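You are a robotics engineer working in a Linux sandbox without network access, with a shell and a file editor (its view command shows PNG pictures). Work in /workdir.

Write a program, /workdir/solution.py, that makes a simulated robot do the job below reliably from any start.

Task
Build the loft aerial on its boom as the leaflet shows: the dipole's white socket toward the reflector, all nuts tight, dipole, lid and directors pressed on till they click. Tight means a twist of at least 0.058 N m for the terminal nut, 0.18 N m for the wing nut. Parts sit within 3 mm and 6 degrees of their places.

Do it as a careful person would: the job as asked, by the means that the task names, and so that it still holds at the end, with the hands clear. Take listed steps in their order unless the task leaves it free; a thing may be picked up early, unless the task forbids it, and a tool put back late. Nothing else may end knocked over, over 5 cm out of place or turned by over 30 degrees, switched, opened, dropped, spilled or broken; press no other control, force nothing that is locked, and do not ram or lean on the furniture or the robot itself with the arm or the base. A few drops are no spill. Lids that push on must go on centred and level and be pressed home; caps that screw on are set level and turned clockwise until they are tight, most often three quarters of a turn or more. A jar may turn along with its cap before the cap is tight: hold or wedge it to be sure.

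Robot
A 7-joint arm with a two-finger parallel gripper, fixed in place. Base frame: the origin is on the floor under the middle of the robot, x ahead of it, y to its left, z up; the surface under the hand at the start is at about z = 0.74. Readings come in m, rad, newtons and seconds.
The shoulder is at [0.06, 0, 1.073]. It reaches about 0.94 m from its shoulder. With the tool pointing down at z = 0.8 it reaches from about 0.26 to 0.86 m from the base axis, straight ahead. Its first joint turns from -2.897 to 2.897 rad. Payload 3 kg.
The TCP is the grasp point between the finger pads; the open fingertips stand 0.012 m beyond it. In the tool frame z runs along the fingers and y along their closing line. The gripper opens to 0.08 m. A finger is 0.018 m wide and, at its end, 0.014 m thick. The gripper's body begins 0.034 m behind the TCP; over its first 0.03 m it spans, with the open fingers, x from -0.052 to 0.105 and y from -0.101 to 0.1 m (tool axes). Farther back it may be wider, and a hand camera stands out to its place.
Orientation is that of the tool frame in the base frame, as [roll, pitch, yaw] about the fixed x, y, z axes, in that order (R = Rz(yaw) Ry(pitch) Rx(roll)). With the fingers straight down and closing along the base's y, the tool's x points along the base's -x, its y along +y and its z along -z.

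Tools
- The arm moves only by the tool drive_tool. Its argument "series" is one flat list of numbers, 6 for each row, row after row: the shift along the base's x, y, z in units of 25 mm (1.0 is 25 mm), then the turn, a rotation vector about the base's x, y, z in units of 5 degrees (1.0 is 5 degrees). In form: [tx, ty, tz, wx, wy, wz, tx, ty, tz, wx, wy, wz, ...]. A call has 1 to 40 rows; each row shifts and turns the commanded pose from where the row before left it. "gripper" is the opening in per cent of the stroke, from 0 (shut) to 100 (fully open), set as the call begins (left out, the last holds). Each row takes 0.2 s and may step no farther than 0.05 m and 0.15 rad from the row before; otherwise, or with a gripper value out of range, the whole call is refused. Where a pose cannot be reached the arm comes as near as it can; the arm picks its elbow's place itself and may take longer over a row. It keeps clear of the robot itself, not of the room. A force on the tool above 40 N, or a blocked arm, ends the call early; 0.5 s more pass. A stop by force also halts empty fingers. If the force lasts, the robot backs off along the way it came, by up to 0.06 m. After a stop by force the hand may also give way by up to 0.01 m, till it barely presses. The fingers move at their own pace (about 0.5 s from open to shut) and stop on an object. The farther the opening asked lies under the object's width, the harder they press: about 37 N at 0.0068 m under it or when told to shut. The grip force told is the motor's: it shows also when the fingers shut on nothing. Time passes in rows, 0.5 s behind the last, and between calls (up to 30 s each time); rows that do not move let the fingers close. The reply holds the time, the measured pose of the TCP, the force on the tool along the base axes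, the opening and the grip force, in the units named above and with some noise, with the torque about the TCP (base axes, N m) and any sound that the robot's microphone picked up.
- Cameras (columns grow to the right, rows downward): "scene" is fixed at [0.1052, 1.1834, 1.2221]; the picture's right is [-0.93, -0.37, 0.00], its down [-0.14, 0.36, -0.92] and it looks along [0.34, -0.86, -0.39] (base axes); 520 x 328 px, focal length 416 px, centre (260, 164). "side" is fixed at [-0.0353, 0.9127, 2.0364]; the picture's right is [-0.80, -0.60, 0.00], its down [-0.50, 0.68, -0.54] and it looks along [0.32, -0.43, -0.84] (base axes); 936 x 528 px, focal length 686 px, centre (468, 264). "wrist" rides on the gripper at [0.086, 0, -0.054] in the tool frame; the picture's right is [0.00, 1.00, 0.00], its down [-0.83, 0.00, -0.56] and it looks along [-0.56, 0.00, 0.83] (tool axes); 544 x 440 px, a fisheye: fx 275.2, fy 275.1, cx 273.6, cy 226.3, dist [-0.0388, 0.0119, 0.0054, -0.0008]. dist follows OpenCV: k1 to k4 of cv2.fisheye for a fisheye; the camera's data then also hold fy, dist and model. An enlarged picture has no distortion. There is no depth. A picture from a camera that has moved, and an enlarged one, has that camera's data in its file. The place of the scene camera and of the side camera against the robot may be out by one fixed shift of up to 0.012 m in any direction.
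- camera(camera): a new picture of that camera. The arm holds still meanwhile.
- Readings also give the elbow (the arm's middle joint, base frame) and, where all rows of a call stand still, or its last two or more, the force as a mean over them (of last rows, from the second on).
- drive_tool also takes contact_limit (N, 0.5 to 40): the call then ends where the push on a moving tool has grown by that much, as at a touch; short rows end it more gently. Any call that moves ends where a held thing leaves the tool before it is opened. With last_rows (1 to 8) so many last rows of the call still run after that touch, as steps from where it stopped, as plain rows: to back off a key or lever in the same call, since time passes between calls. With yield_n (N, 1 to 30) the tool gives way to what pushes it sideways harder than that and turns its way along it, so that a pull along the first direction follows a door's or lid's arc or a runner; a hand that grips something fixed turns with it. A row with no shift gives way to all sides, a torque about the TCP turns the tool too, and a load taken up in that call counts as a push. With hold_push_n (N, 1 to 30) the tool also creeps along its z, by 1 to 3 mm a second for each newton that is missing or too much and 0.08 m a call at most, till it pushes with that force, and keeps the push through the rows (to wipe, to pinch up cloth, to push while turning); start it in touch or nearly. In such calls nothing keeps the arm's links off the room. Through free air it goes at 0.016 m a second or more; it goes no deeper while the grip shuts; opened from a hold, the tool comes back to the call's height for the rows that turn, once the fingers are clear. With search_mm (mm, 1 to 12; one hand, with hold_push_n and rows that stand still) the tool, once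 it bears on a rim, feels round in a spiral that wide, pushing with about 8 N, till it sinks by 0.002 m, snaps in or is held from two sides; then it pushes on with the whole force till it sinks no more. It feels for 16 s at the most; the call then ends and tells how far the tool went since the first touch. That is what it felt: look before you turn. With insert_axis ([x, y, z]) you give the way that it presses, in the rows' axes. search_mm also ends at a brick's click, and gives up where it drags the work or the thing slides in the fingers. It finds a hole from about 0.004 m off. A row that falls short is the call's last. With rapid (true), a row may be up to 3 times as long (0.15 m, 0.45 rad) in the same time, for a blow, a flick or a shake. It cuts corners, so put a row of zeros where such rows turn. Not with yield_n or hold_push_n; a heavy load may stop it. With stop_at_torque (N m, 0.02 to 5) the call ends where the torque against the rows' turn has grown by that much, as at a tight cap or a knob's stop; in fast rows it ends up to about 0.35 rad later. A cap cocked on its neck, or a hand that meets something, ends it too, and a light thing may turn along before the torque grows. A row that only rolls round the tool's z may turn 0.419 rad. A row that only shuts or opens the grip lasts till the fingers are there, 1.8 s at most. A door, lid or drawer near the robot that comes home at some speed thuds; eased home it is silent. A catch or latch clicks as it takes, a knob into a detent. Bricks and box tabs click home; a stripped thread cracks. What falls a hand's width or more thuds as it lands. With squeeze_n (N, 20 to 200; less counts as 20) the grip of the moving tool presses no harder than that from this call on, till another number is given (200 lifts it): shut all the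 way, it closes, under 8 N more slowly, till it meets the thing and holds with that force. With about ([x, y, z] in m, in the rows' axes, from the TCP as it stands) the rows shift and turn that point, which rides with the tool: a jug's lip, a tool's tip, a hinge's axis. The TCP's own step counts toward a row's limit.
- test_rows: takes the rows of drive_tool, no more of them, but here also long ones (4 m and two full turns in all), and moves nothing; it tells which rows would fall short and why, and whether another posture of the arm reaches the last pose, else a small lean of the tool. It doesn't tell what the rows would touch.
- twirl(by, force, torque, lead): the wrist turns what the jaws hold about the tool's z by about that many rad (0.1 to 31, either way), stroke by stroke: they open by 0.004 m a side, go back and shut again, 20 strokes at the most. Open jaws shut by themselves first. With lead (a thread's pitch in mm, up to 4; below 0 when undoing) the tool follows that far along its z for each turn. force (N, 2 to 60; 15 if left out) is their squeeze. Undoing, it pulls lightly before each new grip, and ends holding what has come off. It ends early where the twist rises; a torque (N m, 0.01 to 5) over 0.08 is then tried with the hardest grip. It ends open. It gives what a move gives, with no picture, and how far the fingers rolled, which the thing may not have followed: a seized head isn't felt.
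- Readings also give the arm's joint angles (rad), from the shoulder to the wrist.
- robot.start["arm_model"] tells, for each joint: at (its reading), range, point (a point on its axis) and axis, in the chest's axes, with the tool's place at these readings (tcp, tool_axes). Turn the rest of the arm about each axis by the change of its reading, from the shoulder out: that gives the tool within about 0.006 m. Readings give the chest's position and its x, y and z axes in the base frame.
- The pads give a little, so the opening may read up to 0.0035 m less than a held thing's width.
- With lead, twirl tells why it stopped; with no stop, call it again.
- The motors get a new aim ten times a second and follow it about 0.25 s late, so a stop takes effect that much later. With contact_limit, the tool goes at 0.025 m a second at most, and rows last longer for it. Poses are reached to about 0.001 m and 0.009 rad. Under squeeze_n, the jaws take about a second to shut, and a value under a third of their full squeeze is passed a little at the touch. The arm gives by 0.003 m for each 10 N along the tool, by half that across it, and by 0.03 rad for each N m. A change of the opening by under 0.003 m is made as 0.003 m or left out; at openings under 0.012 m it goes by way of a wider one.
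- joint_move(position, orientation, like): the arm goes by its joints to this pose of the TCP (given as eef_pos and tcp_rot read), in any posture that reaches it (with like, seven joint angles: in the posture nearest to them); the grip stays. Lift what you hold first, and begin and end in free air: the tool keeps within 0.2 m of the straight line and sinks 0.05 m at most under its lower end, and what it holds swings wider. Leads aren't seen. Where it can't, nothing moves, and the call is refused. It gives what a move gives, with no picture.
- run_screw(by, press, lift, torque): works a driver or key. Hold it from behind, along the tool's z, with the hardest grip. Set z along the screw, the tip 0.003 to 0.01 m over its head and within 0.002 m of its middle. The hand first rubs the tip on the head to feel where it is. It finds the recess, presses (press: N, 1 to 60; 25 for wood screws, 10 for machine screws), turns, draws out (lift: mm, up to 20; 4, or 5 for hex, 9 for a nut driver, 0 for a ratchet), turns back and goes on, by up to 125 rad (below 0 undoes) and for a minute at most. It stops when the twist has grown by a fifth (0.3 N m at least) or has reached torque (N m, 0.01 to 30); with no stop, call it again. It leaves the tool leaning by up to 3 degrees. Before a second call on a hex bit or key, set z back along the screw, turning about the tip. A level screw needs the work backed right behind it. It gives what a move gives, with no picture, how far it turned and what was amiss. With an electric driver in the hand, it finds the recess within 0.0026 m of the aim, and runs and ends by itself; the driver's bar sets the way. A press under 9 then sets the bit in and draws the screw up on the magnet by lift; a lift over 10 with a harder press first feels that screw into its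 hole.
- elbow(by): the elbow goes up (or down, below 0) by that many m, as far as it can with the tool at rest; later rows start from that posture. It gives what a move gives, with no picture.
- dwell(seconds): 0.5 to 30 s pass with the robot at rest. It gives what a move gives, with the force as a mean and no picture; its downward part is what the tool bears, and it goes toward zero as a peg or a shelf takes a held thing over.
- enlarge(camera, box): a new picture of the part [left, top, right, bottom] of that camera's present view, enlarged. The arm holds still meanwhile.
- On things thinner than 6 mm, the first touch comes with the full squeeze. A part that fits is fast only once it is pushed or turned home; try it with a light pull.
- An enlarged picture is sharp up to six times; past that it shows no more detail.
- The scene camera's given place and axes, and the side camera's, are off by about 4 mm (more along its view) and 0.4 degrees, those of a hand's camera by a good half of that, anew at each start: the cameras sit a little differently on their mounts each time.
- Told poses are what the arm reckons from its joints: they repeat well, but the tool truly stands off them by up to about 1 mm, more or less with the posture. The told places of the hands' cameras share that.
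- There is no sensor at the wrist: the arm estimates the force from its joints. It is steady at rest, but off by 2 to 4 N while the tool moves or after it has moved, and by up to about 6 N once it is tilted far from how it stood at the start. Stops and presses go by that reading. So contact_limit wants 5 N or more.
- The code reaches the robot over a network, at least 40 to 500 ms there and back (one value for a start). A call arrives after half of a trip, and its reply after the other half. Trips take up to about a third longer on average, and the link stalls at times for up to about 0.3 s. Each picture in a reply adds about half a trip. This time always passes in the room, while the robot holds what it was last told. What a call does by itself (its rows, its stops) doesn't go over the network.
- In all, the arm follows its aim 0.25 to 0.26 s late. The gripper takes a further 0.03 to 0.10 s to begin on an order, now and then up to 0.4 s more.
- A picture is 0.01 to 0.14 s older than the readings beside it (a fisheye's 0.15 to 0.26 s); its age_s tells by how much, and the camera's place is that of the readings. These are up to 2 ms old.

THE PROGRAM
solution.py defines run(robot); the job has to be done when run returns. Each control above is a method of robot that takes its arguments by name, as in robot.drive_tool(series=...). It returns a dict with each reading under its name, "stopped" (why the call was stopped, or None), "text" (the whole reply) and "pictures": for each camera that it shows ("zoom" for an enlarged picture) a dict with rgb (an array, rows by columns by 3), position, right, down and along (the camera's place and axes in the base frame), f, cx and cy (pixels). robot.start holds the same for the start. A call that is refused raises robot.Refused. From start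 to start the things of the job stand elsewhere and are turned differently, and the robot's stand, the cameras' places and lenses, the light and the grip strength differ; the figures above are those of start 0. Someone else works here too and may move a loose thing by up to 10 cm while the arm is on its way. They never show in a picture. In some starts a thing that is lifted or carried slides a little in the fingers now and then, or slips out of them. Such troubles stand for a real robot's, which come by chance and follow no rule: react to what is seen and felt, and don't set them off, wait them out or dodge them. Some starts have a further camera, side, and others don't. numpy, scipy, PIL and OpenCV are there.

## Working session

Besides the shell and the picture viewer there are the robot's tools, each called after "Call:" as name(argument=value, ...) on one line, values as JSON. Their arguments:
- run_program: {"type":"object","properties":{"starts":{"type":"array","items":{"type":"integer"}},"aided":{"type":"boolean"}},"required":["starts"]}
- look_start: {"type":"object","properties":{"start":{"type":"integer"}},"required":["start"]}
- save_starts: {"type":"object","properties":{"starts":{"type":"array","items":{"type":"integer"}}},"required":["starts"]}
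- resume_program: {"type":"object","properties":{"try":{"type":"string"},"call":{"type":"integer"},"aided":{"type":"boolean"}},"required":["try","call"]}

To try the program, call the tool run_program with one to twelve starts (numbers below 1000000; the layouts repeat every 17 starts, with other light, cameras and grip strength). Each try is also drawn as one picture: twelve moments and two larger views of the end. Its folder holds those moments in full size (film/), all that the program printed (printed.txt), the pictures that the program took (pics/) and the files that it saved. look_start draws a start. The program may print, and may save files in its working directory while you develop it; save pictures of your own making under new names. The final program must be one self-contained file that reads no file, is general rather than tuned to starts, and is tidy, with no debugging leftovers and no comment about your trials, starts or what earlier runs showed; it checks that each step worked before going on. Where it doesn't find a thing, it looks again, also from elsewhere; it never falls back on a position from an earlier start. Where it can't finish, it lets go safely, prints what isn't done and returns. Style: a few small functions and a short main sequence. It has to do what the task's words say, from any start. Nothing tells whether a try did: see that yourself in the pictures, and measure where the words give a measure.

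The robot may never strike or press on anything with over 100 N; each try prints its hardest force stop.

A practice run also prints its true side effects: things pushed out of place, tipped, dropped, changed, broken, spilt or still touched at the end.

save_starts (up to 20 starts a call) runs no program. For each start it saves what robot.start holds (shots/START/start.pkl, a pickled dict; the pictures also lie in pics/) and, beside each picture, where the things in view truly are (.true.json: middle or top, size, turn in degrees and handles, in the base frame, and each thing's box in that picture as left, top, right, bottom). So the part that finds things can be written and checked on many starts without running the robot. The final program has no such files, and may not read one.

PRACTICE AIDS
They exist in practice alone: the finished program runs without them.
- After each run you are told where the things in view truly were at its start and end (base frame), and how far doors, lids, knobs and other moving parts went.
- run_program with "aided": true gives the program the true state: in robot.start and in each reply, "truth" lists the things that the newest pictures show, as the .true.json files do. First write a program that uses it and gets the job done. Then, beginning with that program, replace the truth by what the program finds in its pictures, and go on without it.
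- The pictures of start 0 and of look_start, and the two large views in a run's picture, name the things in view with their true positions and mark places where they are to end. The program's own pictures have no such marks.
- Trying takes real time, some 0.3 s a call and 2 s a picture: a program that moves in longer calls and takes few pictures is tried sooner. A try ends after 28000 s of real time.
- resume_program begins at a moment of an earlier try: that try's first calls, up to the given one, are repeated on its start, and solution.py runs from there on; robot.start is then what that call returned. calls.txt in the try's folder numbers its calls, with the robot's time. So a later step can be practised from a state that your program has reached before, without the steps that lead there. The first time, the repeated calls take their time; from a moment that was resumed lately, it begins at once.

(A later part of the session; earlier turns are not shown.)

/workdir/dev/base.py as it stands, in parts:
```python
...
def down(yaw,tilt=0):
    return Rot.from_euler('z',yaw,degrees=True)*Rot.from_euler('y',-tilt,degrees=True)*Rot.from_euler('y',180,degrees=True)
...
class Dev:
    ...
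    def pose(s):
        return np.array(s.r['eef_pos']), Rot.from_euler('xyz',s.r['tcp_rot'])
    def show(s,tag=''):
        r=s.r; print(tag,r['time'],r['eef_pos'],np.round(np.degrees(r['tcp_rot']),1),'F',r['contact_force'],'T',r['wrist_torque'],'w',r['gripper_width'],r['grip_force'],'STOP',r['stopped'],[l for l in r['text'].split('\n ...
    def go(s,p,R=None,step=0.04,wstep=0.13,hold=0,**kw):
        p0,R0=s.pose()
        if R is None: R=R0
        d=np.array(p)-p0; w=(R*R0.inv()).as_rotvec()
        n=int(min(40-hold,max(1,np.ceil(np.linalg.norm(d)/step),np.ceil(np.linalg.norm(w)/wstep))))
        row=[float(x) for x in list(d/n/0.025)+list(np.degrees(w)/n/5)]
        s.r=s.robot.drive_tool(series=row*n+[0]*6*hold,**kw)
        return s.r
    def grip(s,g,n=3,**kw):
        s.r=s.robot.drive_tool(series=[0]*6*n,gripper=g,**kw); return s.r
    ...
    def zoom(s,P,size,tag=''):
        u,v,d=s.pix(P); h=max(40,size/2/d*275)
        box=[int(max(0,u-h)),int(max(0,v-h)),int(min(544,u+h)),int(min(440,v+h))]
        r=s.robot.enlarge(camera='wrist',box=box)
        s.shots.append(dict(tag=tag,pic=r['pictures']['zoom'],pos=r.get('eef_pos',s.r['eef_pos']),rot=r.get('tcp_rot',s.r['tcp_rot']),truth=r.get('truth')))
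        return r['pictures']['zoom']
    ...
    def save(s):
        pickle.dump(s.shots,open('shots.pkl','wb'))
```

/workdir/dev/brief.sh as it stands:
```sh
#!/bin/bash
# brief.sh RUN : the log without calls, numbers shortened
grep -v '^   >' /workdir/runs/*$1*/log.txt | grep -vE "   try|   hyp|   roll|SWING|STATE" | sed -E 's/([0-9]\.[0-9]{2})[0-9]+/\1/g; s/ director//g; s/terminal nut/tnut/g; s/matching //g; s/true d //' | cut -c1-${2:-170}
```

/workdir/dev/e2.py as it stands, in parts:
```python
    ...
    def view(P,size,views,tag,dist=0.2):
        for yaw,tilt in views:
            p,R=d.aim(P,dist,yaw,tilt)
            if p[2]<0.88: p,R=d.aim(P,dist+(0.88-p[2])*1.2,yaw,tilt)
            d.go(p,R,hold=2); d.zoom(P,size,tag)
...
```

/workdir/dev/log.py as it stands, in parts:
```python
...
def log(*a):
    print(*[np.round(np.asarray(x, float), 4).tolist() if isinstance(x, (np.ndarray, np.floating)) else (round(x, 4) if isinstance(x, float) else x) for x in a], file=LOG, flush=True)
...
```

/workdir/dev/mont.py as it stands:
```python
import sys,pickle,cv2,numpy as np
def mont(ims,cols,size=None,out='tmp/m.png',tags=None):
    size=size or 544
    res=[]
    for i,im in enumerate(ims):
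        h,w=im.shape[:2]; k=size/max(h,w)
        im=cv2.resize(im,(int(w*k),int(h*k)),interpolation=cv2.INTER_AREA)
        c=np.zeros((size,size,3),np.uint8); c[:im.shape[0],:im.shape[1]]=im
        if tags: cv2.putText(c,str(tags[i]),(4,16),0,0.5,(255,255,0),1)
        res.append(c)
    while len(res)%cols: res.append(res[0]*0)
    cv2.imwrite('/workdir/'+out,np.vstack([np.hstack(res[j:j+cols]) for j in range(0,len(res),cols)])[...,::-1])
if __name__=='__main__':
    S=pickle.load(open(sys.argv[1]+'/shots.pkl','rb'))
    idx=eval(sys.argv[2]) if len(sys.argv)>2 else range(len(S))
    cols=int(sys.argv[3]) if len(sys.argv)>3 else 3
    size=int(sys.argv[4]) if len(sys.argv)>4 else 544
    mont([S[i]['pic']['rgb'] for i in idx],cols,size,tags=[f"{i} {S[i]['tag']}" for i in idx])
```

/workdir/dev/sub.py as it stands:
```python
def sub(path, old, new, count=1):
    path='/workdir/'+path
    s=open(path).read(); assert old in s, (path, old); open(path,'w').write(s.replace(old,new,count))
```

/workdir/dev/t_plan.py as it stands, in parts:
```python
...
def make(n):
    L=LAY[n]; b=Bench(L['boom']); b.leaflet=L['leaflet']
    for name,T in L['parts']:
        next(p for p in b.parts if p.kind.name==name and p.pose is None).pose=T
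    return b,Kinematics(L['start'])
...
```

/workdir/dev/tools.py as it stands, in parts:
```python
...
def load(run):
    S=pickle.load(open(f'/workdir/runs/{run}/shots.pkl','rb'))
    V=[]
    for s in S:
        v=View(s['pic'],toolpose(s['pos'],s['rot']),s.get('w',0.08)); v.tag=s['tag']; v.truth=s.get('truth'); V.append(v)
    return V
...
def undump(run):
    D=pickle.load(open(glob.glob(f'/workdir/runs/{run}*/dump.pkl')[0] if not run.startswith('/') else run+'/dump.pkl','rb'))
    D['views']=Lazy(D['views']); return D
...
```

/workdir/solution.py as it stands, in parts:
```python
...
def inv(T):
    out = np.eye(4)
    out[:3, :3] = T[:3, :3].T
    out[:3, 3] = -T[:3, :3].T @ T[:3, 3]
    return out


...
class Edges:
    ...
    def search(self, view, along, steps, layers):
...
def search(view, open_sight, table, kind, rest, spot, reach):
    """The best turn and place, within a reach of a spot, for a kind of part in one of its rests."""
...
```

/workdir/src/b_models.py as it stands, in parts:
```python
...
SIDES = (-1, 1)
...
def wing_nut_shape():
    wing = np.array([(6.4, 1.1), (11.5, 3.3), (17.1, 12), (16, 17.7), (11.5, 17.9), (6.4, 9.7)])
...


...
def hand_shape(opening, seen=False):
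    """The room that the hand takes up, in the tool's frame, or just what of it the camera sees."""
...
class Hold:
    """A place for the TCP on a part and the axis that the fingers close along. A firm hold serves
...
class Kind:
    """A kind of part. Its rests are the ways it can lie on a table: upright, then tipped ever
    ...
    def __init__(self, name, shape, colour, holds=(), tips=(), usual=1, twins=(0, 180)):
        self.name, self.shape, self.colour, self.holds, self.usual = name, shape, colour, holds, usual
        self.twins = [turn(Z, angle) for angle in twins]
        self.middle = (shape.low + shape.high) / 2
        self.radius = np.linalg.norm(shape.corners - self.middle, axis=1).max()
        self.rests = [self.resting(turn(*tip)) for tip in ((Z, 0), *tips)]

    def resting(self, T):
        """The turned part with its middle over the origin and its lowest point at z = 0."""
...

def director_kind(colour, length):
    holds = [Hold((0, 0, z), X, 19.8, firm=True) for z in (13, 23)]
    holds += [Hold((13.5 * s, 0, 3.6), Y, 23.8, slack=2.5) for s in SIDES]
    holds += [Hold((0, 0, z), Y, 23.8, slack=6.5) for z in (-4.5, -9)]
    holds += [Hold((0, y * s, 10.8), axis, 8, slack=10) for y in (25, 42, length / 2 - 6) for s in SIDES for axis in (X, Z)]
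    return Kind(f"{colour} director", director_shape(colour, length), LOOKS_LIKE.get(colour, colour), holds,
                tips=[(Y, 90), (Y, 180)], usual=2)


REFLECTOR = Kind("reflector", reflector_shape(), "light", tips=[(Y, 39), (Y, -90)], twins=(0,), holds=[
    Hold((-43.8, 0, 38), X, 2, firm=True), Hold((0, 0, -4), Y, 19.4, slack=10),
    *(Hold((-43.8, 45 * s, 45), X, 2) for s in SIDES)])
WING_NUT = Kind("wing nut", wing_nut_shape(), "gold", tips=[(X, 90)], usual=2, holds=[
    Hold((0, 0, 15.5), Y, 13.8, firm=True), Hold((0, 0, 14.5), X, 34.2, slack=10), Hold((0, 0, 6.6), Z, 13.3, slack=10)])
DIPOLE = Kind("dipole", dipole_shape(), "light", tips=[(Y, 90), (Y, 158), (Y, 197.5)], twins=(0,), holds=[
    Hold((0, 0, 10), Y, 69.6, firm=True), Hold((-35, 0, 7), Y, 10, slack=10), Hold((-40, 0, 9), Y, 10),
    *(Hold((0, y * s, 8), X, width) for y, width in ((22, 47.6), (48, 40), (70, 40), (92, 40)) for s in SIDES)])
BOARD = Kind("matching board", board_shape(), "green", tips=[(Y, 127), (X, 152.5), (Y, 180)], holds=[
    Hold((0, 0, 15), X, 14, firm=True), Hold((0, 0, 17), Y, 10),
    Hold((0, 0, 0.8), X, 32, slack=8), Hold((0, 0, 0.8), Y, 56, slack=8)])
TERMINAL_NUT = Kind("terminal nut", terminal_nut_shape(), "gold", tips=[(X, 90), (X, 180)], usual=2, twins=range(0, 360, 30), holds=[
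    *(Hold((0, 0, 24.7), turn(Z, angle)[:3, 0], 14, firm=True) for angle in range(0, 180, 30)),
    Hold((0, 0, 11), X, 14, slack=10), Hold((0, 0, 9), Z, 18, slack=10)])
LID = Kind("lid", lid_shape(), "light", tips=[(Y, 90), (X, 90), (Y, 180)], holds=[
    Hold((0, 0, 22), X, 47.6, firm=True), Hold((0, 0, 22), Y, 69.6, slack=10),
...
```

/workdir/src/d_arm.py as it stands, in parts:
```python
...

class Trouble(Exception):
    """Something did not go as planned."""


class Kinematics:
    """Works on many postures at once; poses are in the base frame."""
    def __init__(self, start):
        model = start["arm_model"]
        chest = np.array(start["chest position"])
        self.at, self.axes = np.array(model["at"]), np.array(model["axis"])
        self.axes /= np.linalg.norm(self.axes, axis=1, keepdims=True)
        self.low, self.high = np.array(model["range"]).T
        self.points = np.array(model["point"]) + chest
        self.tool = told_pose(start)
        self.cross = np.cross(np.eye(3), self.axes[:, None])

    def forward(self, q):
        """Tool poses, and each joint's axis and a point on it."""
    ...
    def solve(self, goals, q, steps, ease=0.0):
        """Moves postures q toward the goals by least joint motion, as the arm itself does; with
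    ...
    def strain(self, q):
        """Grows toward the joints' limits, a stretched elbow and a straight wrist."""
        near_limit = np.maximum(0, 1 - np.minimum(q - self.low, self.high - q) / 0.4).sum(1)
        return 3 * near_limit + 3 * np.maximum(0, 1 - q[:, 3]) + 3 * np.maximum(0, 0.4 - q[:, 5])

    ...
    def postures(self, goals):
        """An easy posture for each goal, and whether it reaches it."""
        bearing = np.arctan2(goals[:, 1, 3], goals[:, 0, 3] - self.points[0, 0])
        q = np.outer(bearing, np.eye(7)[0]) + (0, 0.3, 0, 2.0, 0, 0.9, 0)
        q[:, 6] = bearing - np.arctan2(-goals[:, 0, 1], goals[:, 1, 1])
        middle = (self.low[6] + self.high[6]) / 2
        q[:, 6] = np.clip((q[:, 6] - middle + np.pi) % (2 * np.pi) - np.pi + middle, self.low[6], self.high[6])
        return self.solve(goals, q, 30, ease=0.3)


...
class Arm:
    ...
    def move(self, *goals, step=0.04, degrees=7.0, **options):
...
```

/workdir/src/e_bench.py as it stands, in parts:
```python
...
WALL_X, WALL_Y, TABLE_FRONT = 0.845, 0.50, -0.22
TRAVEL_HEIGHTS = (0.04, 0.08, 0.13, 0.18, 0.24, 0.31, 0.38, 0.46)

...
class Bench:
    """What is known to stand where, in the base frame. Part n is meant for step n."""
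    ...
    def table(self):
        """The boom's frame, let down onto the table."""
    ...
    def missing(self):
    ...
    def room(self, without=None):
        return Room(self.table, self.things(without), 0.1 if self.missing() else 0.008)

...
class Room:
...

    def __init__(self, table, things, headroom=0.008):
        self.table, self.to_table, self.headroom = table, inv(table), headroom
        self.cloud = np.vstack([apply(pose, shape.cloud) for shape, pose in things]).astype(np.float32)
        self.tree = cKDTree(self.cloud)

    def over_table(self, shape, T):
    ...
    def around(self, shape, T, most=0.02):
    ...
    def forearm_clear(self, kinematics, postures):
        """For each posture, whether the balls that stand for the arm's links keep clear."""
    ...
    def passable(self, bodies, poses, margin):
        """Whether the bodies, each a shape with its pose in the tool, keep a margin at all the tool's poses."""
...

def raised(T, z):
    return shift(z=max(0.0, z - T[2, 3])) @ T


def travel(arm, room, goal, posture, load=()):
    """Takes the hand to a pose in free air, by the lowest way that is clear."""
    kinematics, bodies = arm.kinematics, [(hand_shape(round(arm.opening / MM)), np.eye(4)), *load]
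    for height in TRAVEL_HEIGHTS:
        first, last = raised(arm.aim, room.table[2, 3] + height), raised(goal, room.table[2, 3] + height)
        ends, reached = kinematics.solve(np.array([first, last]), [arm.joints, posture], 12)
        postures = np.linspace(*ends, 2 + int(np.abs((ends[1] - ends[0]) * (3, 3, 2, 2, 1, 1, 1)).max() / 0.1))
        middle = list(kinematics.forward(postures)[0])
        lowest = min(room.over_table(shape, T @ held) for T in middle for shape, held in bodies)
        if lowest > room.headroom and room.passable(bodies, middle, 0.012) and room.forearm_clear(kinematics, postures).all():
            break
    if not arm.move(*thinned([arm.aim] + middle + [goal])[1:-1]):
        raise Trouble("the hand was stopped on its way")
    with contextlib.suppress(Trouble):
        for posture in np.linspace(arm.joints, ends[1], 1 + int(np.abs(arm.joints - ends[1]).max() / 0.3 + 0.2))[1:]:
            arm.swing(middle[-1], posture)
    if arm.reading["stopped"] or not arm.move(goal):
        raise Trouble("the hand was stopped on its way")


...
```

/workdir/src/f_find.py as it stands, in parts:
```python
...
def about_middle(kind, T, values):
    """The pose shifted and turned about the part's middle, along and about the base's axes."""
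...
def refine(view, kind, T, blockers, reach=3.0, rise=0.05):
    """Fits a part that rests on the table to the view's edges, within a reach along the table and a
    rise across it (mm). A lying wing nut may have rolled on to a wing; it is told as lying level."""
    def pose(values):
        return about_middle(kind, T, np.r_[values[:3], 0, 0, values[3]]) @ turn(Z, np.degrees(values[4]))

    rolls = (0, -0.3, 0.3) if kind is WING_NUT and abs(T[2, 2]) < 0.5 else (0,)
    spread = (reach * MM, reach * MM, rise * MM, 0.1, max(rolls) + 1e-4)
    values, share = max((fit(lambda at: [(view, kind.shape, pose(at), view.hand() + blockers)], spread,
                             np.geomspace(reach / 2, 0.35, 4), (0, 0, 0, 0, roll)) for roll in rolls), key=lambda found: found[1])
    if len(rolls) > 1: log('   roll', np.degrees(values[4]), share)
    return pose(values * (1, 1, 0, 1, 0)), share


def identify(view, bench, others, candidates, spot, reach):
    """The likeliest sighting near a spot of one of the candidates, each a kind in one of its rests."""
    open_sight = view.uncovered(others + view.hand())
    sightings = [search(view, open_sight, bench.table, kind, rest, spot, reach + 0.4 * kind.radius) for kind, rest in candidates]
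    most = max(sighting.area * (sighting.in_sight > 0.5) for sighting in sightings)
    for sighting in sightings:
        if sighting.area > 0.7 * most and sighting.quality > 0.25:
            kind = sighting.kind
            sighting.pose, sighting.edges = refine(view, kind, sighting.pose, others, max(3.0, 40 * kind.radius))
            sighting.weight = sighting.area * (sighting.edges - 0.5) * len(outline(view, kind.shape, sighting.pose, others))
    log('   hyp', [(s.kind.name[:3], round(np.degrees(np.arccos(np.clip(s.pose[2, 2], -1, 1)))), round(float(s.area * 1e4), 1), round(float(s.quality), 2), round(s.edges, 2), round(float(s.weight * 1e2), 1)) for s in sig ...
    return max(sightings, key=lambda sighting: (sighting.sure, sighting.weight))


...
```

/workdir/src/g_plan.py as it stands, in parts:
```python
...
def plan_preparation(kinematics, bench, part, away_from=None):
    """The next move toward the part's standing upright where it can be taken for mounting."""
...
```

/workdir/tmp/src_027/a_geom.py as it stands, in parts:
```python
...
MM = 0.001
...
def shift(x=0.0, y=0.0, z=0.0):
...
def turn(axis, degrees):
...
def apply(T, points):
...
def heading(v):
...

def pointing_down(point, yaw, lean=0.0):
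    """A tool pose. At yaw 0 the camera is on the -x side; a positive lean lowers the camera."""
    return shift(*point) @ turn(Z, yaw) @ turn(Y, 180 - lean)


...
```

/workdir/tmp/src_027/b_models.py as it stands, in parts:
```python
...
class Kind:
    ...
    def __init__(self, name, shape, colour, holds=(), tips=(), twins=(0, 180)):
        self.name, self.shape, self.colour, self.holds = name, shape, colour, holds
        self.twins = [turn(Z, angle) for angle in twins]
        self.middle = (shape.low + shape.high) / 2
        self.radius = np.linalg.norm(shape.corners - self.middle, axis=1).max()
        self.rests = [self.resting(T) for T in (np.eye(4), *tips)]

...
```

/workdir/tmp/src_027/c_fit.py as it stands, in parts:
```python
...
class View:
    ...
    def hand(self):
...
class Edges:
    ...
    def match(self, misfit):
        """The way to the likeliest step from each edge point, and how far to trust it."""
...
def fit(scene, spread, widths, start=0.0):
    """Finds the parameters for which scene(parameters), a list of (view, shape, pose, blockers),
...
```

```bash
cd /workdir && grep -n "1918.2 s" runs/029_start219/calls.txt; cp solution.py tmp/solution_029.py; cat > dev/e10.py <<'E'
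def run(robot):
    d = Dev(robot); d.show('start')
    p, R = d.pose()
    d.zoom(p, 0.10, 'held')
    d.grip(45.25, 4); d.show('open'); d.zoom(p, 0.10, 'open')
    z = R.as_matrix()[:, 2]
    for k in (5, 10, 17, 25):
        d.go(p - k * 0.001 * z, R, contact_limit=12); d.show(f'back {k}'); d.zoom(p, 0.10, f'back{k}')
    d.go(p - 0.025 * z + [0, 0, 0.02], R); d.zoom(p, 0.1, 'up')
    for s in d.shots: print(s['tag'], [(x['centre'], x['tilt'], x['yaw']) for x in s['truth'] if x['name'] == 'short director' and np.linalg.norm(np.array(x['centre']) - p) < 0.05])
    d.save()
E
cat dev/base.py dev/e10.py > solution.py
```

```text
783:783 1918.2 s drive_tool
```

Call:
resume_program(try="029_start219", call=783, aided=true)

```text
start 219: the program ran to its end; ended at 1934 s after 13 calls; force stops 4, the hardest at 40 N; side effects: none; picture: runs/030_start219/film.png
truly, at the start (base frame, m): matching board middle [0.66, 0.248, 0.747], turned -177.0 degrees; reflector screen middle [0.496, 0.706, 0.785], turned -79.0 degrees; long director middle [0.541, -0.131, 0.754], turned -5.0 degrees; long director middle [0.879, -0.109, 0.75], turned -159.0 degrees; medium director middle [0.408, -0.118, 0.75], turned 11.0 degrees; medium director middle [0.749, -0.192, 0.75], turned -147.0 degrees; short director middle [0.481, -0.087, 0.75], turned 175.0 degrees; short director middle [0.734, -0.024, 0.754], turned -1.0 degrees; short director middle [0.645, 0.06, 0.75], turned 127.0 degrees; folded dipole middle [0.667, 0.491, 0.758], turned 147.0 degrees; terminal nut middle [0.492, 0.035, 0.747], turned 96.0 degrees; terminal nut middle [0.598, -0.109, 0.747], turned 160.0 degrees; junction lid middle [0.527, 0.178, 0.755], turned 22.0 degrees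; wing nut middle [0.437, 0.398, 0.747], turned -22.0 degrees
truly, at the end (base frame, m): matching board middle [0.57, 0.384, 0.843], turned -90.0 degrees; reflector screen middle [0.57, 0.478, 0.825], turned -90.0 degrees; long director middle [0.57, 0.275, 0.823], turned -90.0 degrees; long director middle [0.589, -0.189, 0.75], turned 159.0 degrees; medium director middle [0.638, -0.142, 0.754], turned 26.0 degrees; medium director middle [0.666, -0.221, 0.75], turned -107.0 degrees; short director middle [0.55, -0.132, 0.754], turned 14.0 degrees; short director middle [0.734, -0.024, 0.754], turned -1.0 degrees; short director middle [0.645, 0.06, 0.75], turned 127.0 degrees; folded dipole middle [0.57, 0.392, 0.826], turned -90.0 degrees; terminal nut middle [0.589, 0.385, 0.847], turned -157.0 degrees; terminal nut middle [0.551, 0.385, 0.847], turned 6.0 degrees; junction lid middle [0.57, 0.385, 0.847], turned 90.0 degrees; wing nut middle [0.57, 0.465, 0.832], turned 13.0 degrees
start 1925.3 [0.5672, -0.1277, 0.767] [ 179.9  -52.1 -166. ] F [-0.5, -1.0, 5.4] T [0.29, 0.01, -0.33] w 0.0232 42.8 STOP None ['stops so far: 4, the hardest at 40 N']
open 1927.6 [0.5673, -0.1277, 0.7671] [ 179.9  -52.1 -165.9] F [0.1, -1.0, 0.8] T [0.3, -0.15, -0.31] w 0.036 0.0 STOP None ['mean force: [0.13, -1.11, 0.71]', 'stops so far: 4, the hardest at 40 N']
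back 5 1928.8 [0.5708, -0.1266, 0.7669] [ 179.9  -52.1 -166. ] F [-0.2, -0.9, 0.3] T [0.39, -0.03, -0.36] w 0.036 0.1 STOP None ['stops so far: 4, the hardest at 40 N']
back 10 1930.0 [0.5746, -0.1257, 0.7741] [ 179.9  -52.1 -165.9] F [0.5, -1.2, 0.1] T [0.41, -0.03, -0.55] w 0.036 0.1 STOP None ['stops so far: 4, the hardest at 40 N']
back 17 1931.2 [0.5803, -0.1246, 0.7768] [ 179.9  -52.1 -165.9] F [-0.7, -1.4, 0.3] T [0.61, -0.19, -0.48] w 0.036 0.1 STOP None ['stops so far: 4, the hardest at 40 N']
back 25 1932.5 [0.5863, -0.1229, 0.7825] [ 179.9  -52.1 -166.2] F [0.0, -1.1, -0.9] T [0.53, -0.03, -0.56] w 0.036 0.2 STOP None ['stops so far: 4, the hardest at 40 N']
held [([0.55, -0.132, 0.756], 7, 14.0)]
open [([0.55, -0.132, 0.755], 4, 14.0)]
back5 [([0.55, -0.132, 0.754], 0, 14.0)]
back10 [([0.55, -0.132, 0.754], 0, 14.0)]
back17 [([0.55, -0.132, 0.754], 0, 14.0)]
back25 [([0.55, -0.132, 0.754], 0, 14.0)]
up [([0.55, -0.132, 0.754], 0, 14.0)]
```

View /workdir/start0/pics/000_side.png

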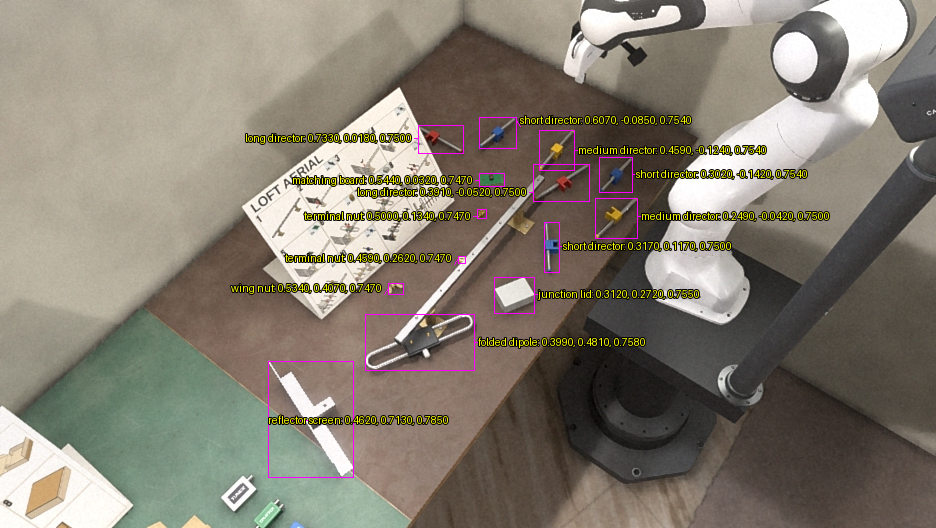

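```bash
cd /workdir; cp -r src tmp/src_029; cat > dev/e11.py <<'E'
def run(robot):
    d = Dev(robot); d.show('start')
    import re
    for bearing in (0, 45, -25):
        for z in (0.78, 0.88, 0.96, 1.1):
            for yaw, lean in ((0, 0), (180, 0), (0, 30), (180, 30), (0, -50), (180, -50), (90, 30)):
                u = np.array([np.cos(np.radians(bearing)), np.sin(np.radians(bearing)), 0])
                p0, R0 = d.pose(); R = down(bearing + yaw, lean)
                mid = u * 0.6 + [0, 0, z]
                n = 16; w = (R * R0.inv()).as_rotvec()
                if yaw == 180 and w[2] < 0: pass
                rows = list(np.r_[(mid - p0) / n / 0.025, np.degrees(w) / n / 5]) * n + list(np.r_[-u * 0.02 / 0.025, 0, 0, 0]) * 24
                t = robot.test_rows(series=[float(x) for x in rows])['text']
                m = re.search(r'row (\d+): ([^;]*);', t)
                print(bearing, z, yaw, lean, (round(0.6 - 0.02 * (int(m[1]) - 16), 2), m[2][:28]) if m else t[:150])
    print(t)
E
cat dev/base.py dev/e11.py > solution.py
```

```text
(no output)
```

Call:
run_program(starts=[0])

```text
start 0: the program ran to its end; ended at 13 s after 84 calls; force stops 0; side effects: none; picture: runs/031_start0/film.png
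truly, at the start (base frame, m): matching board middle [0.544, 0.032, 0.747], turned -45.0 degrees; reflector screen middle [0.462, 0.713, 0.785], turned -107.0 degrees; long director middle [0.391, -0.052, 0.75], turned -16.0 degrees; long director middle [0.733, 0.018, 0.75], turned -90.0 degrees; medium director middle [0.249, -0.042, 0.75], turned 173.0 degrees; medium director middle [0.459, -0.124, 0.754], turned 1.0 degrees; short director middle [0.302, -0.142, 0.754], turned -3.0 degrees; short director middle [0.607, -0.085, 0.754], turned -7.0 degrees; short director middle [0.317, 0.117, 0.75], turned 36.0 degrees; folded dipole middle [0.399, 0.481, 0.758], turned -28.0 degrees; terminal nut middle [0.5, 0.134, 0.747], turned 5.0 degrees; terminal nut middle [0.459, 0.262, 0.747], turned 123.0 degrees; junction lid middle [0.312, 0.272, 0.755], turned -29.0 degrees; wing nut middle [0.534, 0.407, 0.747], turned -113.0 degrees
truly, at the end (base frame, m): matching board middle [0.544, 0.032, 0.747], turned -45.0 degrees; reflector screen middle [0.462, 0.713, 0.785], turned -107.0 degrees; long director middle [0.391, -0.052, 0.75], turned -16.0 degrees; long director middle [0.733, 0.018, 0.75], turned -90.0 degrees; medium director middle [0.249, -0.042, 0.75], turned 173.0 degrees; medium director middle [0.459, -0.124, 0.754], turned 1.0 degrees; short director middle [0.302, -0.142, 0.754], turned -3.0 degrees; short director middle [0.607, -0.085, 0.754], turned -7.0 degrees; short director middle [0.317, 0.117, 0.75], turned 36.0 degrees; folded dipole middle [0.399, 0.481, 0.758], turned -28.0 degrees; terminal nut middle [0.5, 0.134, 0.747], turned 5.0 degrees; terminal nut middle [0.459, 0.262, 0.747], turned 123.0 degrees; junction lid middle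 [0.312, 0.272, 0.755], turned -29.0 degrees; wing nut middle [0.534, 0.407, 0.747], turned -113.0 degrees
et the robot')
45 0.88 180 -50 (0.48, 'the arm would meet the robot')
45 0.88 90 30 (0.28, 'joint 4 at its end (1 is at ')
45 0.96 0 0 (0.26, 'the arm would meet the robot')
45 0.96 180 0 (0.62, 'joint 2, 7 at its end (1 is ')
45 0.96 0 30 (0.38, 'joint 4 at its end (1 is at ')
45 0.96 180 30 (0.62, 'joint 2, 7 at its end (1 is ')
45 0.96 0 -50 (0.12, 'the arm would meet the robot')
45 0.96 180 -50 (0.34, 'the arm would meet the robot')
45 0.96 90 30 (0.28, 'the arm would meet the robot')
45 1.1 0 0 (0.12, 'joint 2 at its end (1 is at ')
45 1.1 180 0 (0.62, 'joint 7 at its end (1 is at ')
45 1.1 0 30 (0.28, 'joint 2, 4 at its end (1 is ')
45 1.1 180 30 (0.6, 'joint 2, 7 at its end (1 is ')
45 1.1 0 -50 every row is in reach
45 1.1 180 -50 (0.5, 'joint 7 at its end (1 is at ')
45 1.1 90 30 (0.16, 'the arm would meet the robot')
-25 0.78 0 0 (0.24, 'joint 4, 6 at its end (1 is ')
-25 0.78 180 0 (0.18, 'the arm would meet the robot')
-25 0.78 0 30 (0.3, 'the arm would meet the robot')
-25 0.78 180 30 (0.22, 'joint 4 at its end (1 is at ')
-25 0.78 0 -50 (0.16, 'the arm would meet the robot')
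-25 0.78 180 -50 (0.52, 'joint 2, 5 at its end (1 is ')
-25 0.78 90 30 (0.24, 'joint 4 at its end (1 is at ')
-25 0.88 0 0 (0.3, 'joint 4 at its end (1 is at ')
-25 0.88 180 0 (0.32, 'the arm would meet the robot')
-25 0.88 0 30 (0.28, 'joint 4, 5 at its end (1 is ')
-25 0.88 180 30 (0.2, 'the arm would meet the robot')
-25 0.88 0 -50 (0.12, 'the arm would meet the robot')
-25 0.88 180 -50 (0.4, 'the arm would meet the robot')
-25 0.88 90 30 (0.26, 'joint 4 at its end (1 is at ')
-25 0.96 0 0 (0.28, 'the arm would meet the robot')
-25 0.96 180 0 (0.28, 'the arm would meet the robot')
-25 0.96 0 30 (0.4, 'the arm would meet the robot')
-25 0.96 180 30 (0.16, 'joint 1, 4 at its end (1 is ')
-25 0.96 0 -50 (0.14, 'the arm would meet the robot')
-25 0.96 180 -50 (0.36, 'the arm would meet the robot')
-25 0.96 90 30 (0.22, 'the arm would meet the robot')
-25 1.1 0 0 (0.14, 'the arm would meet the robot')
-25 1.1 180 0 (0.14, 'joint 2 at its end (1 is at ')
-25 1.1 0 30 (0.3, 'joint 2, 4 at its end (1 is ')
-25 1.1 180 30 (0.14, 'the arm would meet the robot')
-25 1.1 0 -50 (0.14, 'the arm would meet the robot')
-25 1.1 180 -50 (0.4, 'the arm would meet the robot')
-25 1.1 90 30 (0.18, 'the arm would meet the robot')
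would fall short: row 37, 38, 39, 40 (row 37: the arm would meet the robot's body; short by 0.016 m and 0.0 rad; no clear posture reaches the last pose from here)
```

```bash
cd /workdir && cat > tmp/a.py <<'E'
sys=__import__('sys'); sys.argv=['x']; __name__='x'
exec(open('dev/t_plan.py').read())
b,kin=make(0)
rows=[]
for l in open('runs/031_start0/printed.txt'):
    m=re.match(r"(-?\d+) (\S+) (\d+) (-?\d+) \((\S+), 'the arm would meet",l)
    if not m: continue
    be,z,yaw,le,r=map(float,m.groups()); r+=0.01
    T=pointing_down((r*np.cos(be/57.3),r*np.sin(be/57.3),z),be+yaw,le)
    q,ok=kin.postures(T[None]); tools,axes,j=kin.forward(q)
    pts=np.array([apply(T,p) for p in ((0,0,0),(0.11,0,-0.07),(0,0,-0.19),(0,0,-0.255))]+[j[0,5]])
    print(be,z,yaw,le,r.__round__(2),ok[0],np.linalg.norm(pts[:,:2]-(0.06,0),axis=1).round(2),q[0].round(1))
T=pointing_down((0.292,0.24,0.954),40,30)
E
python3 tmp/a.py | head -50
```

```text
0.0 0.78 180.0 0.0 0.21 False [0.15 0.26 0.15 0.15 0.04] [-0.7 -1.7 -0.1  3.  -0.1  1.7 -3.6]
0.0 0.78 0.0 30.0 0.31 False [0.25 0.12 0.16 0.12 0.15] [ 0.   0.6 -0.   3.   0.  -0.5  0. ]
0.0 0.78 0.0 -50.0 0.17 True [0.11 0.09 0.26 0.31 0.21] [ 0.   0.2 -0.   3.   0.   0.8 -0. ]
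0.0 0.88 180.0 0.0 0.33 False [0.27 0.38 0.27 0.27 0.22] [ 0.2 -0.5 -0.3  3.  -0.3  0.5 -2.9]
0.0 0.88 180.0 30.0 0.21 False [0.15 0.28 0.24 0.28 0.21] [ 0.2 -0.6 -0.3  3.  -0.2  1.1 -3. ]
0.0 0.88 0.0 -50.0 0.13 False [0.07 0.05 0.22 0.27 0.21] [ 0.  -0.5  0.   3.   0.   1.4  0. ]
0.0 0.88 180.0 -50.0 0.41 False [0.35 0.37 0.2  0.15 0.19] [ 0.2  0.3 -0.2  3.  -0.  -0.5 -3.1]
0.0 0.96 0.0 0.0 0.29 False [0.23 0.12 0.23 0.23 0.15] [ 0.  -1.1  0.   3.  -0.   1.   0. ]
0.0 0.96 0.0 30.0 0.41 False [0.35 0.22 0.26 0.22 0.21] [-0.  -0.6 -0.   3.  -0.   0.   0. ]
0.0 0.96 0.0 -50.0 0.15 False [0.09 0.07 0.24 0.29 0.2 ] [ 0.  -0.7  0.   3.   0.   1.7 -0. ]
0.0 0.96 180.0 -50.0 0.39 False [0.33 0.35 0.18 0.13 0.13] [-1.2 -1.7 -0.6  3.  -0.1  1.4 -3.6]
0.0 0.96 90.0 30.0 0.27 False [0.21 0.25 0.23 0.25 0.17] [-0.5 -1.   0.2  3.   0.6  1.3 -2.3]
0.0 1.1 180.0 30.0 0.15 True [0.09 0.22 0.18 0.22 0.12] [ 0.4 -1.3 -0.3  2.8 -0.1  2.1 -2.8]
0.0 1.1 0.0 -50.0 0.15 True [0.09 0.07 0.24 0.29 0.19] [ 0.  -0.9  0.   2.8  0.   2.2 -0. ]
0.0 1.1 90.0 30.0 0.19 True [0.13 0.18 0.16 0.18 0.08] [-0.8 -1.4  0.   2.9  0.4  2.  -2.2]
45.0 0.78 0.0 0.0 0.23 False [0.19 0.09 0.19 0.19 0.03] [ 1.  -1.7  0.   3.  -0.   1.4  0.2]
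45.0 0.78 0.0 30.0 0.33 False [0.29 0.16 0.2  0.17 0.16] [ 1.2  0.5 -0.1  3.   0.1 -0.5  0.2]
45.0 0.78 0.0 -50.0 0.15 True [0.12 0.1  0.26 0.31 0.21] [ 1.   0.2 -0.   3.   0.2  0.8 -0. ]
45.0 0.78 180.0 -50.0 0.55 False [0.51 0.53 0.36 0.32 0.27] [ 1.3  0.8 -0.4  2.6  0.  -0.5 -2.8]
45.0 0.88 0.0 0.0 0.31 False [0.27 0.16 0.27 0.27 0.22] [ 0.9 -0.5  0.   3.  -0.   0.5  0.2]
45.0 0.88 0.0 30.0 0.29 False [0.25 0.12 0.16 0.13 0.08] [ 1.2 -1.7  0.3  3.   0.2  1.   0.3]
45.0 0.88 0.0 -50.0 0.13 False [0.1  0.08 0.24 0.29 0.22] [ 1.  -0.4  0.   3.   0.2  1.3  0.1]
45.0 0.88 180.0 -50.0 0.49 False [0.45 0.47 0.3  0.26 0.22] [ 1.3  0.3 -0.4  2.9  0.1 -0.5 -3. ]
45.0 0.96 0.0 0.0 0.27 False [0.23 0.12 0.23 0.23 0.15] [ 1.  -1.1  0.   3.   0.   1.   0.2]
45.0 0.96 0.0 -50.0 0.13 False [0.1  0.08 0.24 0.29 0.2 ] [ 0.9 -0.7  0.   3.   0.1  1.7  0.1]
45.0 0.96 180.0 -50.0 0.35 False [0.31 0.33 0.17 0.12 0.05] [ 0.4 -1.7 -0.2  3.  -0.1  0.8 -3.2]
45.0 0.96 90.0 30.0 0.29 False [0.25 0.26 0.25 0.26 0.19] [ 0.5 -0.8  0.1  3.   0.7  1.1 -2.1]
45.0 1.1 90.0 30.0 0.17 True [0.13 0.15 0.14 0.15 0.06] [ 0.1 -1.5  0.1  3.   0.5  2.  -2.1]
-25.0 0.78 180.0 0.0 0.19 False [0.14 0.25 0.14 0.14 0.09] [-2.2 -1.7 -0.4  3.  -0.3  2.6 -3.6]
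-25.0 0.78 0.0 30.0 0.31 False [0.26 0.13 0.16 0.13 0.15] [-0.7  0.6  0.   3.  -0.1 -0.5 -0.2]
-25.0 0.78 0.0 -50.0 0.17 True [0.12 0.1  0.26 0.31 0.22] [-0.6  0.2  0.   3.  -0.1  0.9  0. ]
-25.0 0.88 180.0 0.0 0.33 False [0.28 0.39 0.28 0.28 0.22] [-0.3 -0.5 -0.4  3.  -0.4  0.5 -3. ]
-25.0 0.88 180.0 30.0 0.21 False [0.16 0.29 0.25 0.28 0.21] [-0.3 -0.6 -0.3  3.  -0.3  1.1 -3.1]
-25.0 0.88 0.0 -50.0 0.13 False [0.08 0.06 0.22 0.27 0.22] [-0.5 -0.5 -0.   3.  -0.1  1.3 -0. ]
-25.0 0.88 180.0 -50.0 0.41 False [0.36 0.37 0.21 0.16 0.19] [-0.4  0.3 -0.2  3.  -0.2 -0.5 -3.1]
-25.0 0.96 0.0 0.0 0.29 False [0.24 0.13 0.24 0.24 0.16] [-0.5 -1.   0.   3.  -0.   1.  -0.1]
-25.0 0.96 180.0 0.0 0.29 False [0.24 0.35 0.24 0.24 0.17] [-0.2 -1.1 -0.5  3.  -0.5  1.1 -2.9]
-25.0 0.96 0.0 30.0 0.41 False [0.36 0.23 0.26 0.23 0.21] [-0.5 -0.5  0.1  3.   0.5  0.  -0.4]
-25.0 0.96 0.0 -50.0 0.15 False [0.1  0.08 0.24 0.29 0.2 ] [-0.5 -0.7 -0.   3.  -0.1  1.7 -0.1]
-25.0 0.96 180.0 -50.0 0.37 False [0.32 0.33 0.17 0.12 0.18] [-2.8 -1.7 -1.   3.   0.2  2.4 -3.6]
-25.0 0.96 90.0 30.0 0.23 False [0.18 0.23 0.21 0.23 0.15] [-1.2 -1.1  0.2  3.   0.5  1.5 -2.4]
-25.0 1.1 0.0 0.0 0.15 False [0.1  0.03 0.1  0.1  0.02] [-0.7 -1.7  0.   3.  -0.   1.9 -0.3]
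-25.0 1.1 180.0 30.0 0.15 True [0.1  0.23 0.19 0.22 0.14] [-0.1 -1.3 -0.3  2.8 -0.2  2.1 -2.9]
-25.0 1.1 0.0 -50.0 0.15 True [0.1  0.08 0.24 0.29 0.2 ] [-0.5 -0.9  0.   2.8 -0.1  2.1 -0.1]
-25.0 1.1 180.0 -50.0 0.41 False [0.36 0.37 0.21 0.16 0.18] [-0.3 -1.  -0.5  3.  -0.9  0.2 -2.6]
-25.0 1.1 90.0 30.0 0.19 True [0.14 0.21 0.18 0.2  0.1 ] [-1.2 -1.3 -0.   2.9  0.4  1.9 -2.3]
```

```bash
cd /workdir && dev/brief.sh 029_start215 140 | grep -nE "STEP|PREP|TROUBLE" | head -8; cat > tmp/a.py <<'E'
exec(open('dev/tools.py').read())
S=pickle.load(open('runs/029_start215/state_s1.pkl','rb')); K=Kinematics.__new__(Kinematics); K.__dict__.update(S['kin'])
b=Bench(S['boom']); b.leaflet=S['leaflet']
for p,(T,m) in zip(b.parts,S['parts']): p.pose,p.mounted=T,m
D=undump('029_start215'); T0=D['views'].raw[23]['tool']; q0=K.postures(T0[None])[0][0]
p=b.parts[1]; g,s,t,_=plan_preparation(K,b,p); room=b.room(); goal=s.empty[-1]
print(q0,s.posture,goal[:3,3],apply(inv(b.table),goal[:3,3]))
bodies=[(hand_shape(47),np.eye(4))]
for h in TRAVEL_HEIGHTS:
    ends,ok=K.solve(np.array([raised(T0,room.table[2,3]+h),raised(goal,room.table[2,3]+h)]),[q0,s.posture],12)
    P=np.linspace(*ends,40); M=K.forward(P)[0]
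    print(h,ok,ends[1].round(2),min(room.over_table(bodies[0][0],T) for T in M).round(3),round(min(room.around(bodies[0][0],T) for T in M),3),room.forearm_clear(K,P).mean())
E
python3 tmp/a.py
```

```text
23:==== STEP 0 reflector t 66.1
25:PREP dipole hold 2 twist 0 margin 0.00 lean -30.0 -30.0 to [-0.19, 0.12] tilt [0.0, 0.0]
30:PREP tnut hold 6 twist -42.28 margin 0.00 lean -18.0 -18.0 to [0.27, -0.18] tilt [90.0, 90.0]
45:==== STEP 1 wing nut t 197.9
47:PREP wing nut hold 1 twist 0 margin 0.00 lean -52.0 34.0 to [-0.22, -0.13] tilt [90.0, 0.0]
48:TROUBLE the hand was stopped on its way
52:PREP wing nut hold 1 twist 0 margin 0.00 lean -52.0 34.0 to [-0.22, -0.13] tilt [90.0, 0.0]
53:TROUBLE the hand was stopped on its way
[-0.326   0.0749  0.0057  2.6794  0.4853  0.9138  0.323 ] [ 0.5455  0.3354 -0.1307  3.0055 -2.4628  1.0251  0.1994] [0.3106 0.0227 0.7919] [-0.0087 -0.1601  0.0515]
0.04 [ True False] [ 0.57  0.08 -0.14  3.01 -2.38  0.95  0.07] 0.052 -0.03 0.825
0.08 [ True False] [ 0.49 -0.21 -0.17  3.01 -2.35  0.84 -0.14] 0.077 -0.004 1.0
0.13 [ True False] [ 0.2  -1.7  -0.09  3.01 -0.97  0.65 -2.2 ] 0.115 0.02 1.0
0.18 [ True False] [ 0.25 -1.7  -0.16  3.01 -0.86  0.97 -2.2 ] 0.165 0.02 1.0
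0.24 [ True False] [ 0.41 -1.7  -0.07  3.01 -0.82  1.05 -2.12] 0.225 0.02 1.0
0.31 [ True False] [ 0.51 -1.7  -0.03  3.01 -0.78  1.11 -2.1 ] 0.295 0.02 1.0
0.38 [ True False] [ 0.51 -1.7  -0.    3.01 -0.74  1.13 -2.13] 0.365 0.02 1.0
0.46 [ True False] [ 0.46 -1.59  0.02  3.01 -0.69  1.13 -2.18] 0.425 0.02 1.0
```

```bash
cd /workdir && cat > tmp/p1.py <<'E'
exec(open('dev/sub.py').read())
# ---- arm limits
sub('src/d_arm.py','''        self.low, self.high = np.array(model["range"]).T
''','''        self.low, self.high = np.array(model["range"]).T
        self.low[3], self.high[3] = ELBOW_RANGE
''')
sub('src/d_arm.py','''class Trouble(Exception):''','''ELBOW_RANGE, WRIST_FROM_SHOULDER = (0.66, 2.99), 0.225


class Trouble(Exception):''')
sub('src/d_arm.py','''        """Grows toward the joints' limits, a stretched elbow and a straight wrist."""''','''        """Grows toward the joints' limits and a straight wrist."""''')
sub('src/d_arm.py','''3 * near_limit + 3 * np.maximum(0, 1 - q[:, 3]) + 3''','''3 * near_limit + 3''')
sub('src/d_arm.py','''        """An easy posture for each goal, and whether it reaches it."""''','''        """An easy posture for each goal, and whether it reaches it with room to rise past the shoulder."""''')
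sub('src/d_arm.py','''        return self.solve(goals, q, 30, ease=0.3)
''','''        q, reached = self.solve(goals, q, 30, ease=0.3)
        wrists = self.forward(q)[2][:, 5] - self.points[0]
        return q, reached & (np.hypot(wrists[:, 0], wrists[:, 1]) > WRIST_FROM_SHOULDER)

    def lifted(self, T, posture, z):
        """The posture for a pose that is raised to a height, and drawn in or out if it must be."""
        outward = turn(Z, heading(T[:3, 3]))[:3, 0]
        goals = np.array([shift(*step * outward) @ raised(T, z) for step in (0, -0.02, 0.03, -0.05, 0.07, -0.1)])
        q, reached = self.solve(goals, [posture] * len(goals), 12)
        return q[reached.argmax()] if reached.any() else posture
''')
sub('src/e_bench.py','''def raised(T, z):
    return shift(z=max(0.0, z - T[2, 3])) @ T


''','')
sub('src/a_geom.py','''def pointing_down(''','''def raised(T, z):
    return shift(z=max(0.0, z - T[2, 3])) @ T


def pointing_down(''')
sub('src/e_bench.py','''    for height in TRAVEL_HEIGHTS:
        first, last = raised(arm.aim, room.table[2, 3] + height), raised(goal, room.table[2, 3] + height)
        ends, reached = kinematics.solve(np.array([first, last]), [arm.joints, posture], 12)
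''','''    for z in room.table[2, 3] + TRAVEL_HEIGHTS:
        ends = kinematics.lifted(arm.aim, arm.joints, z), kinematics.lifted(goal, posture, z)
''')
sub('src/e_bench.py','''room.passable(bodies, middle, 0.012)''','''room.passable(bodies, middle, 0.016)''')
sub('src/e_bench.py','''            break
    if not arm.move(*thinned''','''            break
    if z > 1.04: log('   high', z, lowest)
    if not arm.move(*thinned''')
sub('src/e_bench.py','''0.1 if self.missing() else 0.008)''','''0.1 if self.missing() else 0.016)''')
sub('src/e_bench.py','''headroom=0.008''','''headroom=0.016''')
sub('src/e_bench.py','''(0.04, 0.08, 0.13''','''(0.05, 0.08, 0.13''')
# ---- rests as poses
sub('src/b_models.py','''self.rests = [self.resting(turn(*tip)) for tip in ((Z, 0), *tips)]''','''self.rests = [self.resting(T) for T in (np.eye(4), *tips)]''')
sub('src/b_models.py','''tips=[(Y, 90), (Y, 180)], usual=2)''','''tips=[turn(Y, 90), turn(Y, 180)], usual=2)''')
sub('src/b_models.py','''tips=[(Y, 39), (Y, -90)]''','''tips=[turn(Y, 39), turn(Y, -90)]''')
sub('src/b_models.py','''tips=[(Y, 90), (Y, 158), (Y, 197.5)]''','''tips=[turn(Y, a) for a in (90, 158, 197.5)]''')
sub('src/b_models.py','''tips=[(Y, 127), (X, 152.5), (Y, 180)]''','''tips=[turn(Y, 127), turn(X, 152.5), turn(Y, 180)]''')
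sub('src/b_models.py','''"gold", tips=[(X, 90), (X, 180)], usual=2, twins=range(0, 360, 30), holds=[''','''"gold", tips=[turn(X, 90), turn(X, 180)], usual=2,
                    twins=range(0, 360, 30), holds=[''')
sub('src/b_models.py','''tips=[(Y, 90), (X, 90), (Y, 180)]''','''tips=[turn(Y, 90), turn(X, 90), turn(Y, 180)]''')
sub('src/b_models.py','''WING_NUT = Kind("wing nut", wing_nut_shape(), "gold", tips=[(X, 90)], usual=2, holds=[
    Hold((0, 0, 15.5), Y, 13.8, firm=True), Hold((0, 0, 14.5), X, 34.2, slack=10), Hold((0, 0, 6.6), Z, 13.3, slack=10)])''',
'''WING_NUT = Kind("wing nut", wing_nut_shape(), "gold", usual=5,
                tips=[turn(X, 90) @ turn(Z, roll) for roll in (0, 18.5, -18.5)] + [turn(X, 121)], holds=[
    Hold((0, 0, 15.5), Y, 13.8, firm=True), Hold((0, 0, 14.5), X, 34.2, slack=14), Hold((0, 0, 6.6), Z, 13.3, slack=10),
    *(Hold((-2.3 * s, 0, 10.5), turn(Y, 38 * s)[:3, 0], 30.3, slack=10) for s in SIDES)])''')
sub('src/b_models.py','''Hold((13.5 * s, 0, 3.6), Y, 23.8, slack=2.5)''','''Hold((17 * s, 0, 3.2), Y, 23.8, slack=2.5)''')
sub('src/f_find.py','''    rise across it (mm). A lying wing nut may have rolled on to a wing; it is told as lying level."""
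    def pose(values):
        return about_middle(kind, T, np.r_[values[:3], 0, 0, values[3]]) @ turn(Z, np.degrees(values[4]))

    rolls = (0, -0.3, 0.3) if kind is WING_NUT and abs(T[2, 2]) < 0.5 else (0,)
    spread = (reach * MM, reach * MM, rise * MM, 0.1, max(rolls) + 1e-4)
    values, share = max((fit(lambda at: [(view, kind.shape, pose(at), view.hand() + blockers)], spread,
                             np.geomspace(reach / 2, 0.35, 4), (0, 0, 0, 0, roll)) for roll in rolls), key=lambda found: found[1])
    if len(rolls) > 1: log('   roll', np.degrees(values[4]), share)
    return pose(values * (1, 1, 0, 1, 0)), share
''','''    rise across it (mm)."""
    def pose(values):
        return about_middle(kind, T, np.r_[values[:3], 0, 0, values[3]])

    values, share = fit(lambda at: [(view, kind.shape, pose(at), view.hand() + blockers)],
                        (reach * MM, reach * MM, rise * MM, 0.1), np.geomspace(reach / 2, 0.35, 4))
    return pose(values * (1, 1, 0, 1)), share
''')
sub('src/f_find.py','''round(np.degrees(np.arccos(np.clip(s.pose[2, 2], -1, 1)))), round(float(s.area''','''round(np.degrees(np.arccos(np.clip(s.pose[2, 2], -1, 1)))), round(57 * s.pose[2, 0]), round(float(s.area''')
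E
cat dev/sub.py; python3 tmp/p1.py; cat dev/t_loc.py
```

```text
def sub(path, old, new, count=1):
    path='/workdir/'+path
    s=open(path).read(); assert old in s, (path, old); open(path,'w').write(s.replace(old,new,count))
exec(open('/workdir/dev/tools.py').read())
byname={k.name:k for k in KINDS}
for run in sys.argv[1].split(','):
    D=undump(run); S=pickle.load(open(glob.glob(f'/workdir/runs/{run}*/state_s0.pkl')[0],'rb')); b=Bench(S['boom']); b.leaflet=S['leaflet']; n=0
    for l in open(glob.glob(f'/workdir/runs/{run}*/log.txt')[0]):
        if l.startswith('locate') and re.search(sys.argv[2],l) and n<int(sys.argv[3]):
            n+=1
            i,name=re.match(r'locate (\d+) (.*?) as',l).groups(); kind=byname[name]
            v=D['views'][int(i)]; h,w=v.rgb.shape[:2]; ray=v.camera[:3,:3]@np.r_[((w/2,h/2)-v.centre)/v.f,1]; spot=v.eye+ray*(0.75-v.eye[2])/ray[2]
            f=identify(v,b,b.things(),[(kind,r) for r in kind.rests],spot,0.03)
            t=re.search(r'tilt (\d+)',l); t=int(t[1]) if t else -1; e=round(np.degrees(np.arccos(np.clip(f.pose[2,2],-1,1))))
            print(run[-3:],i,'OK ' if abs(t-e)<20 else 'BAD',t,' '.join(f'{k}{a}:{ar}/{q}/{ed}/{w}' for k,a,ar,q,ed,w in LOGGED[-1][1]),flush=True)
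```

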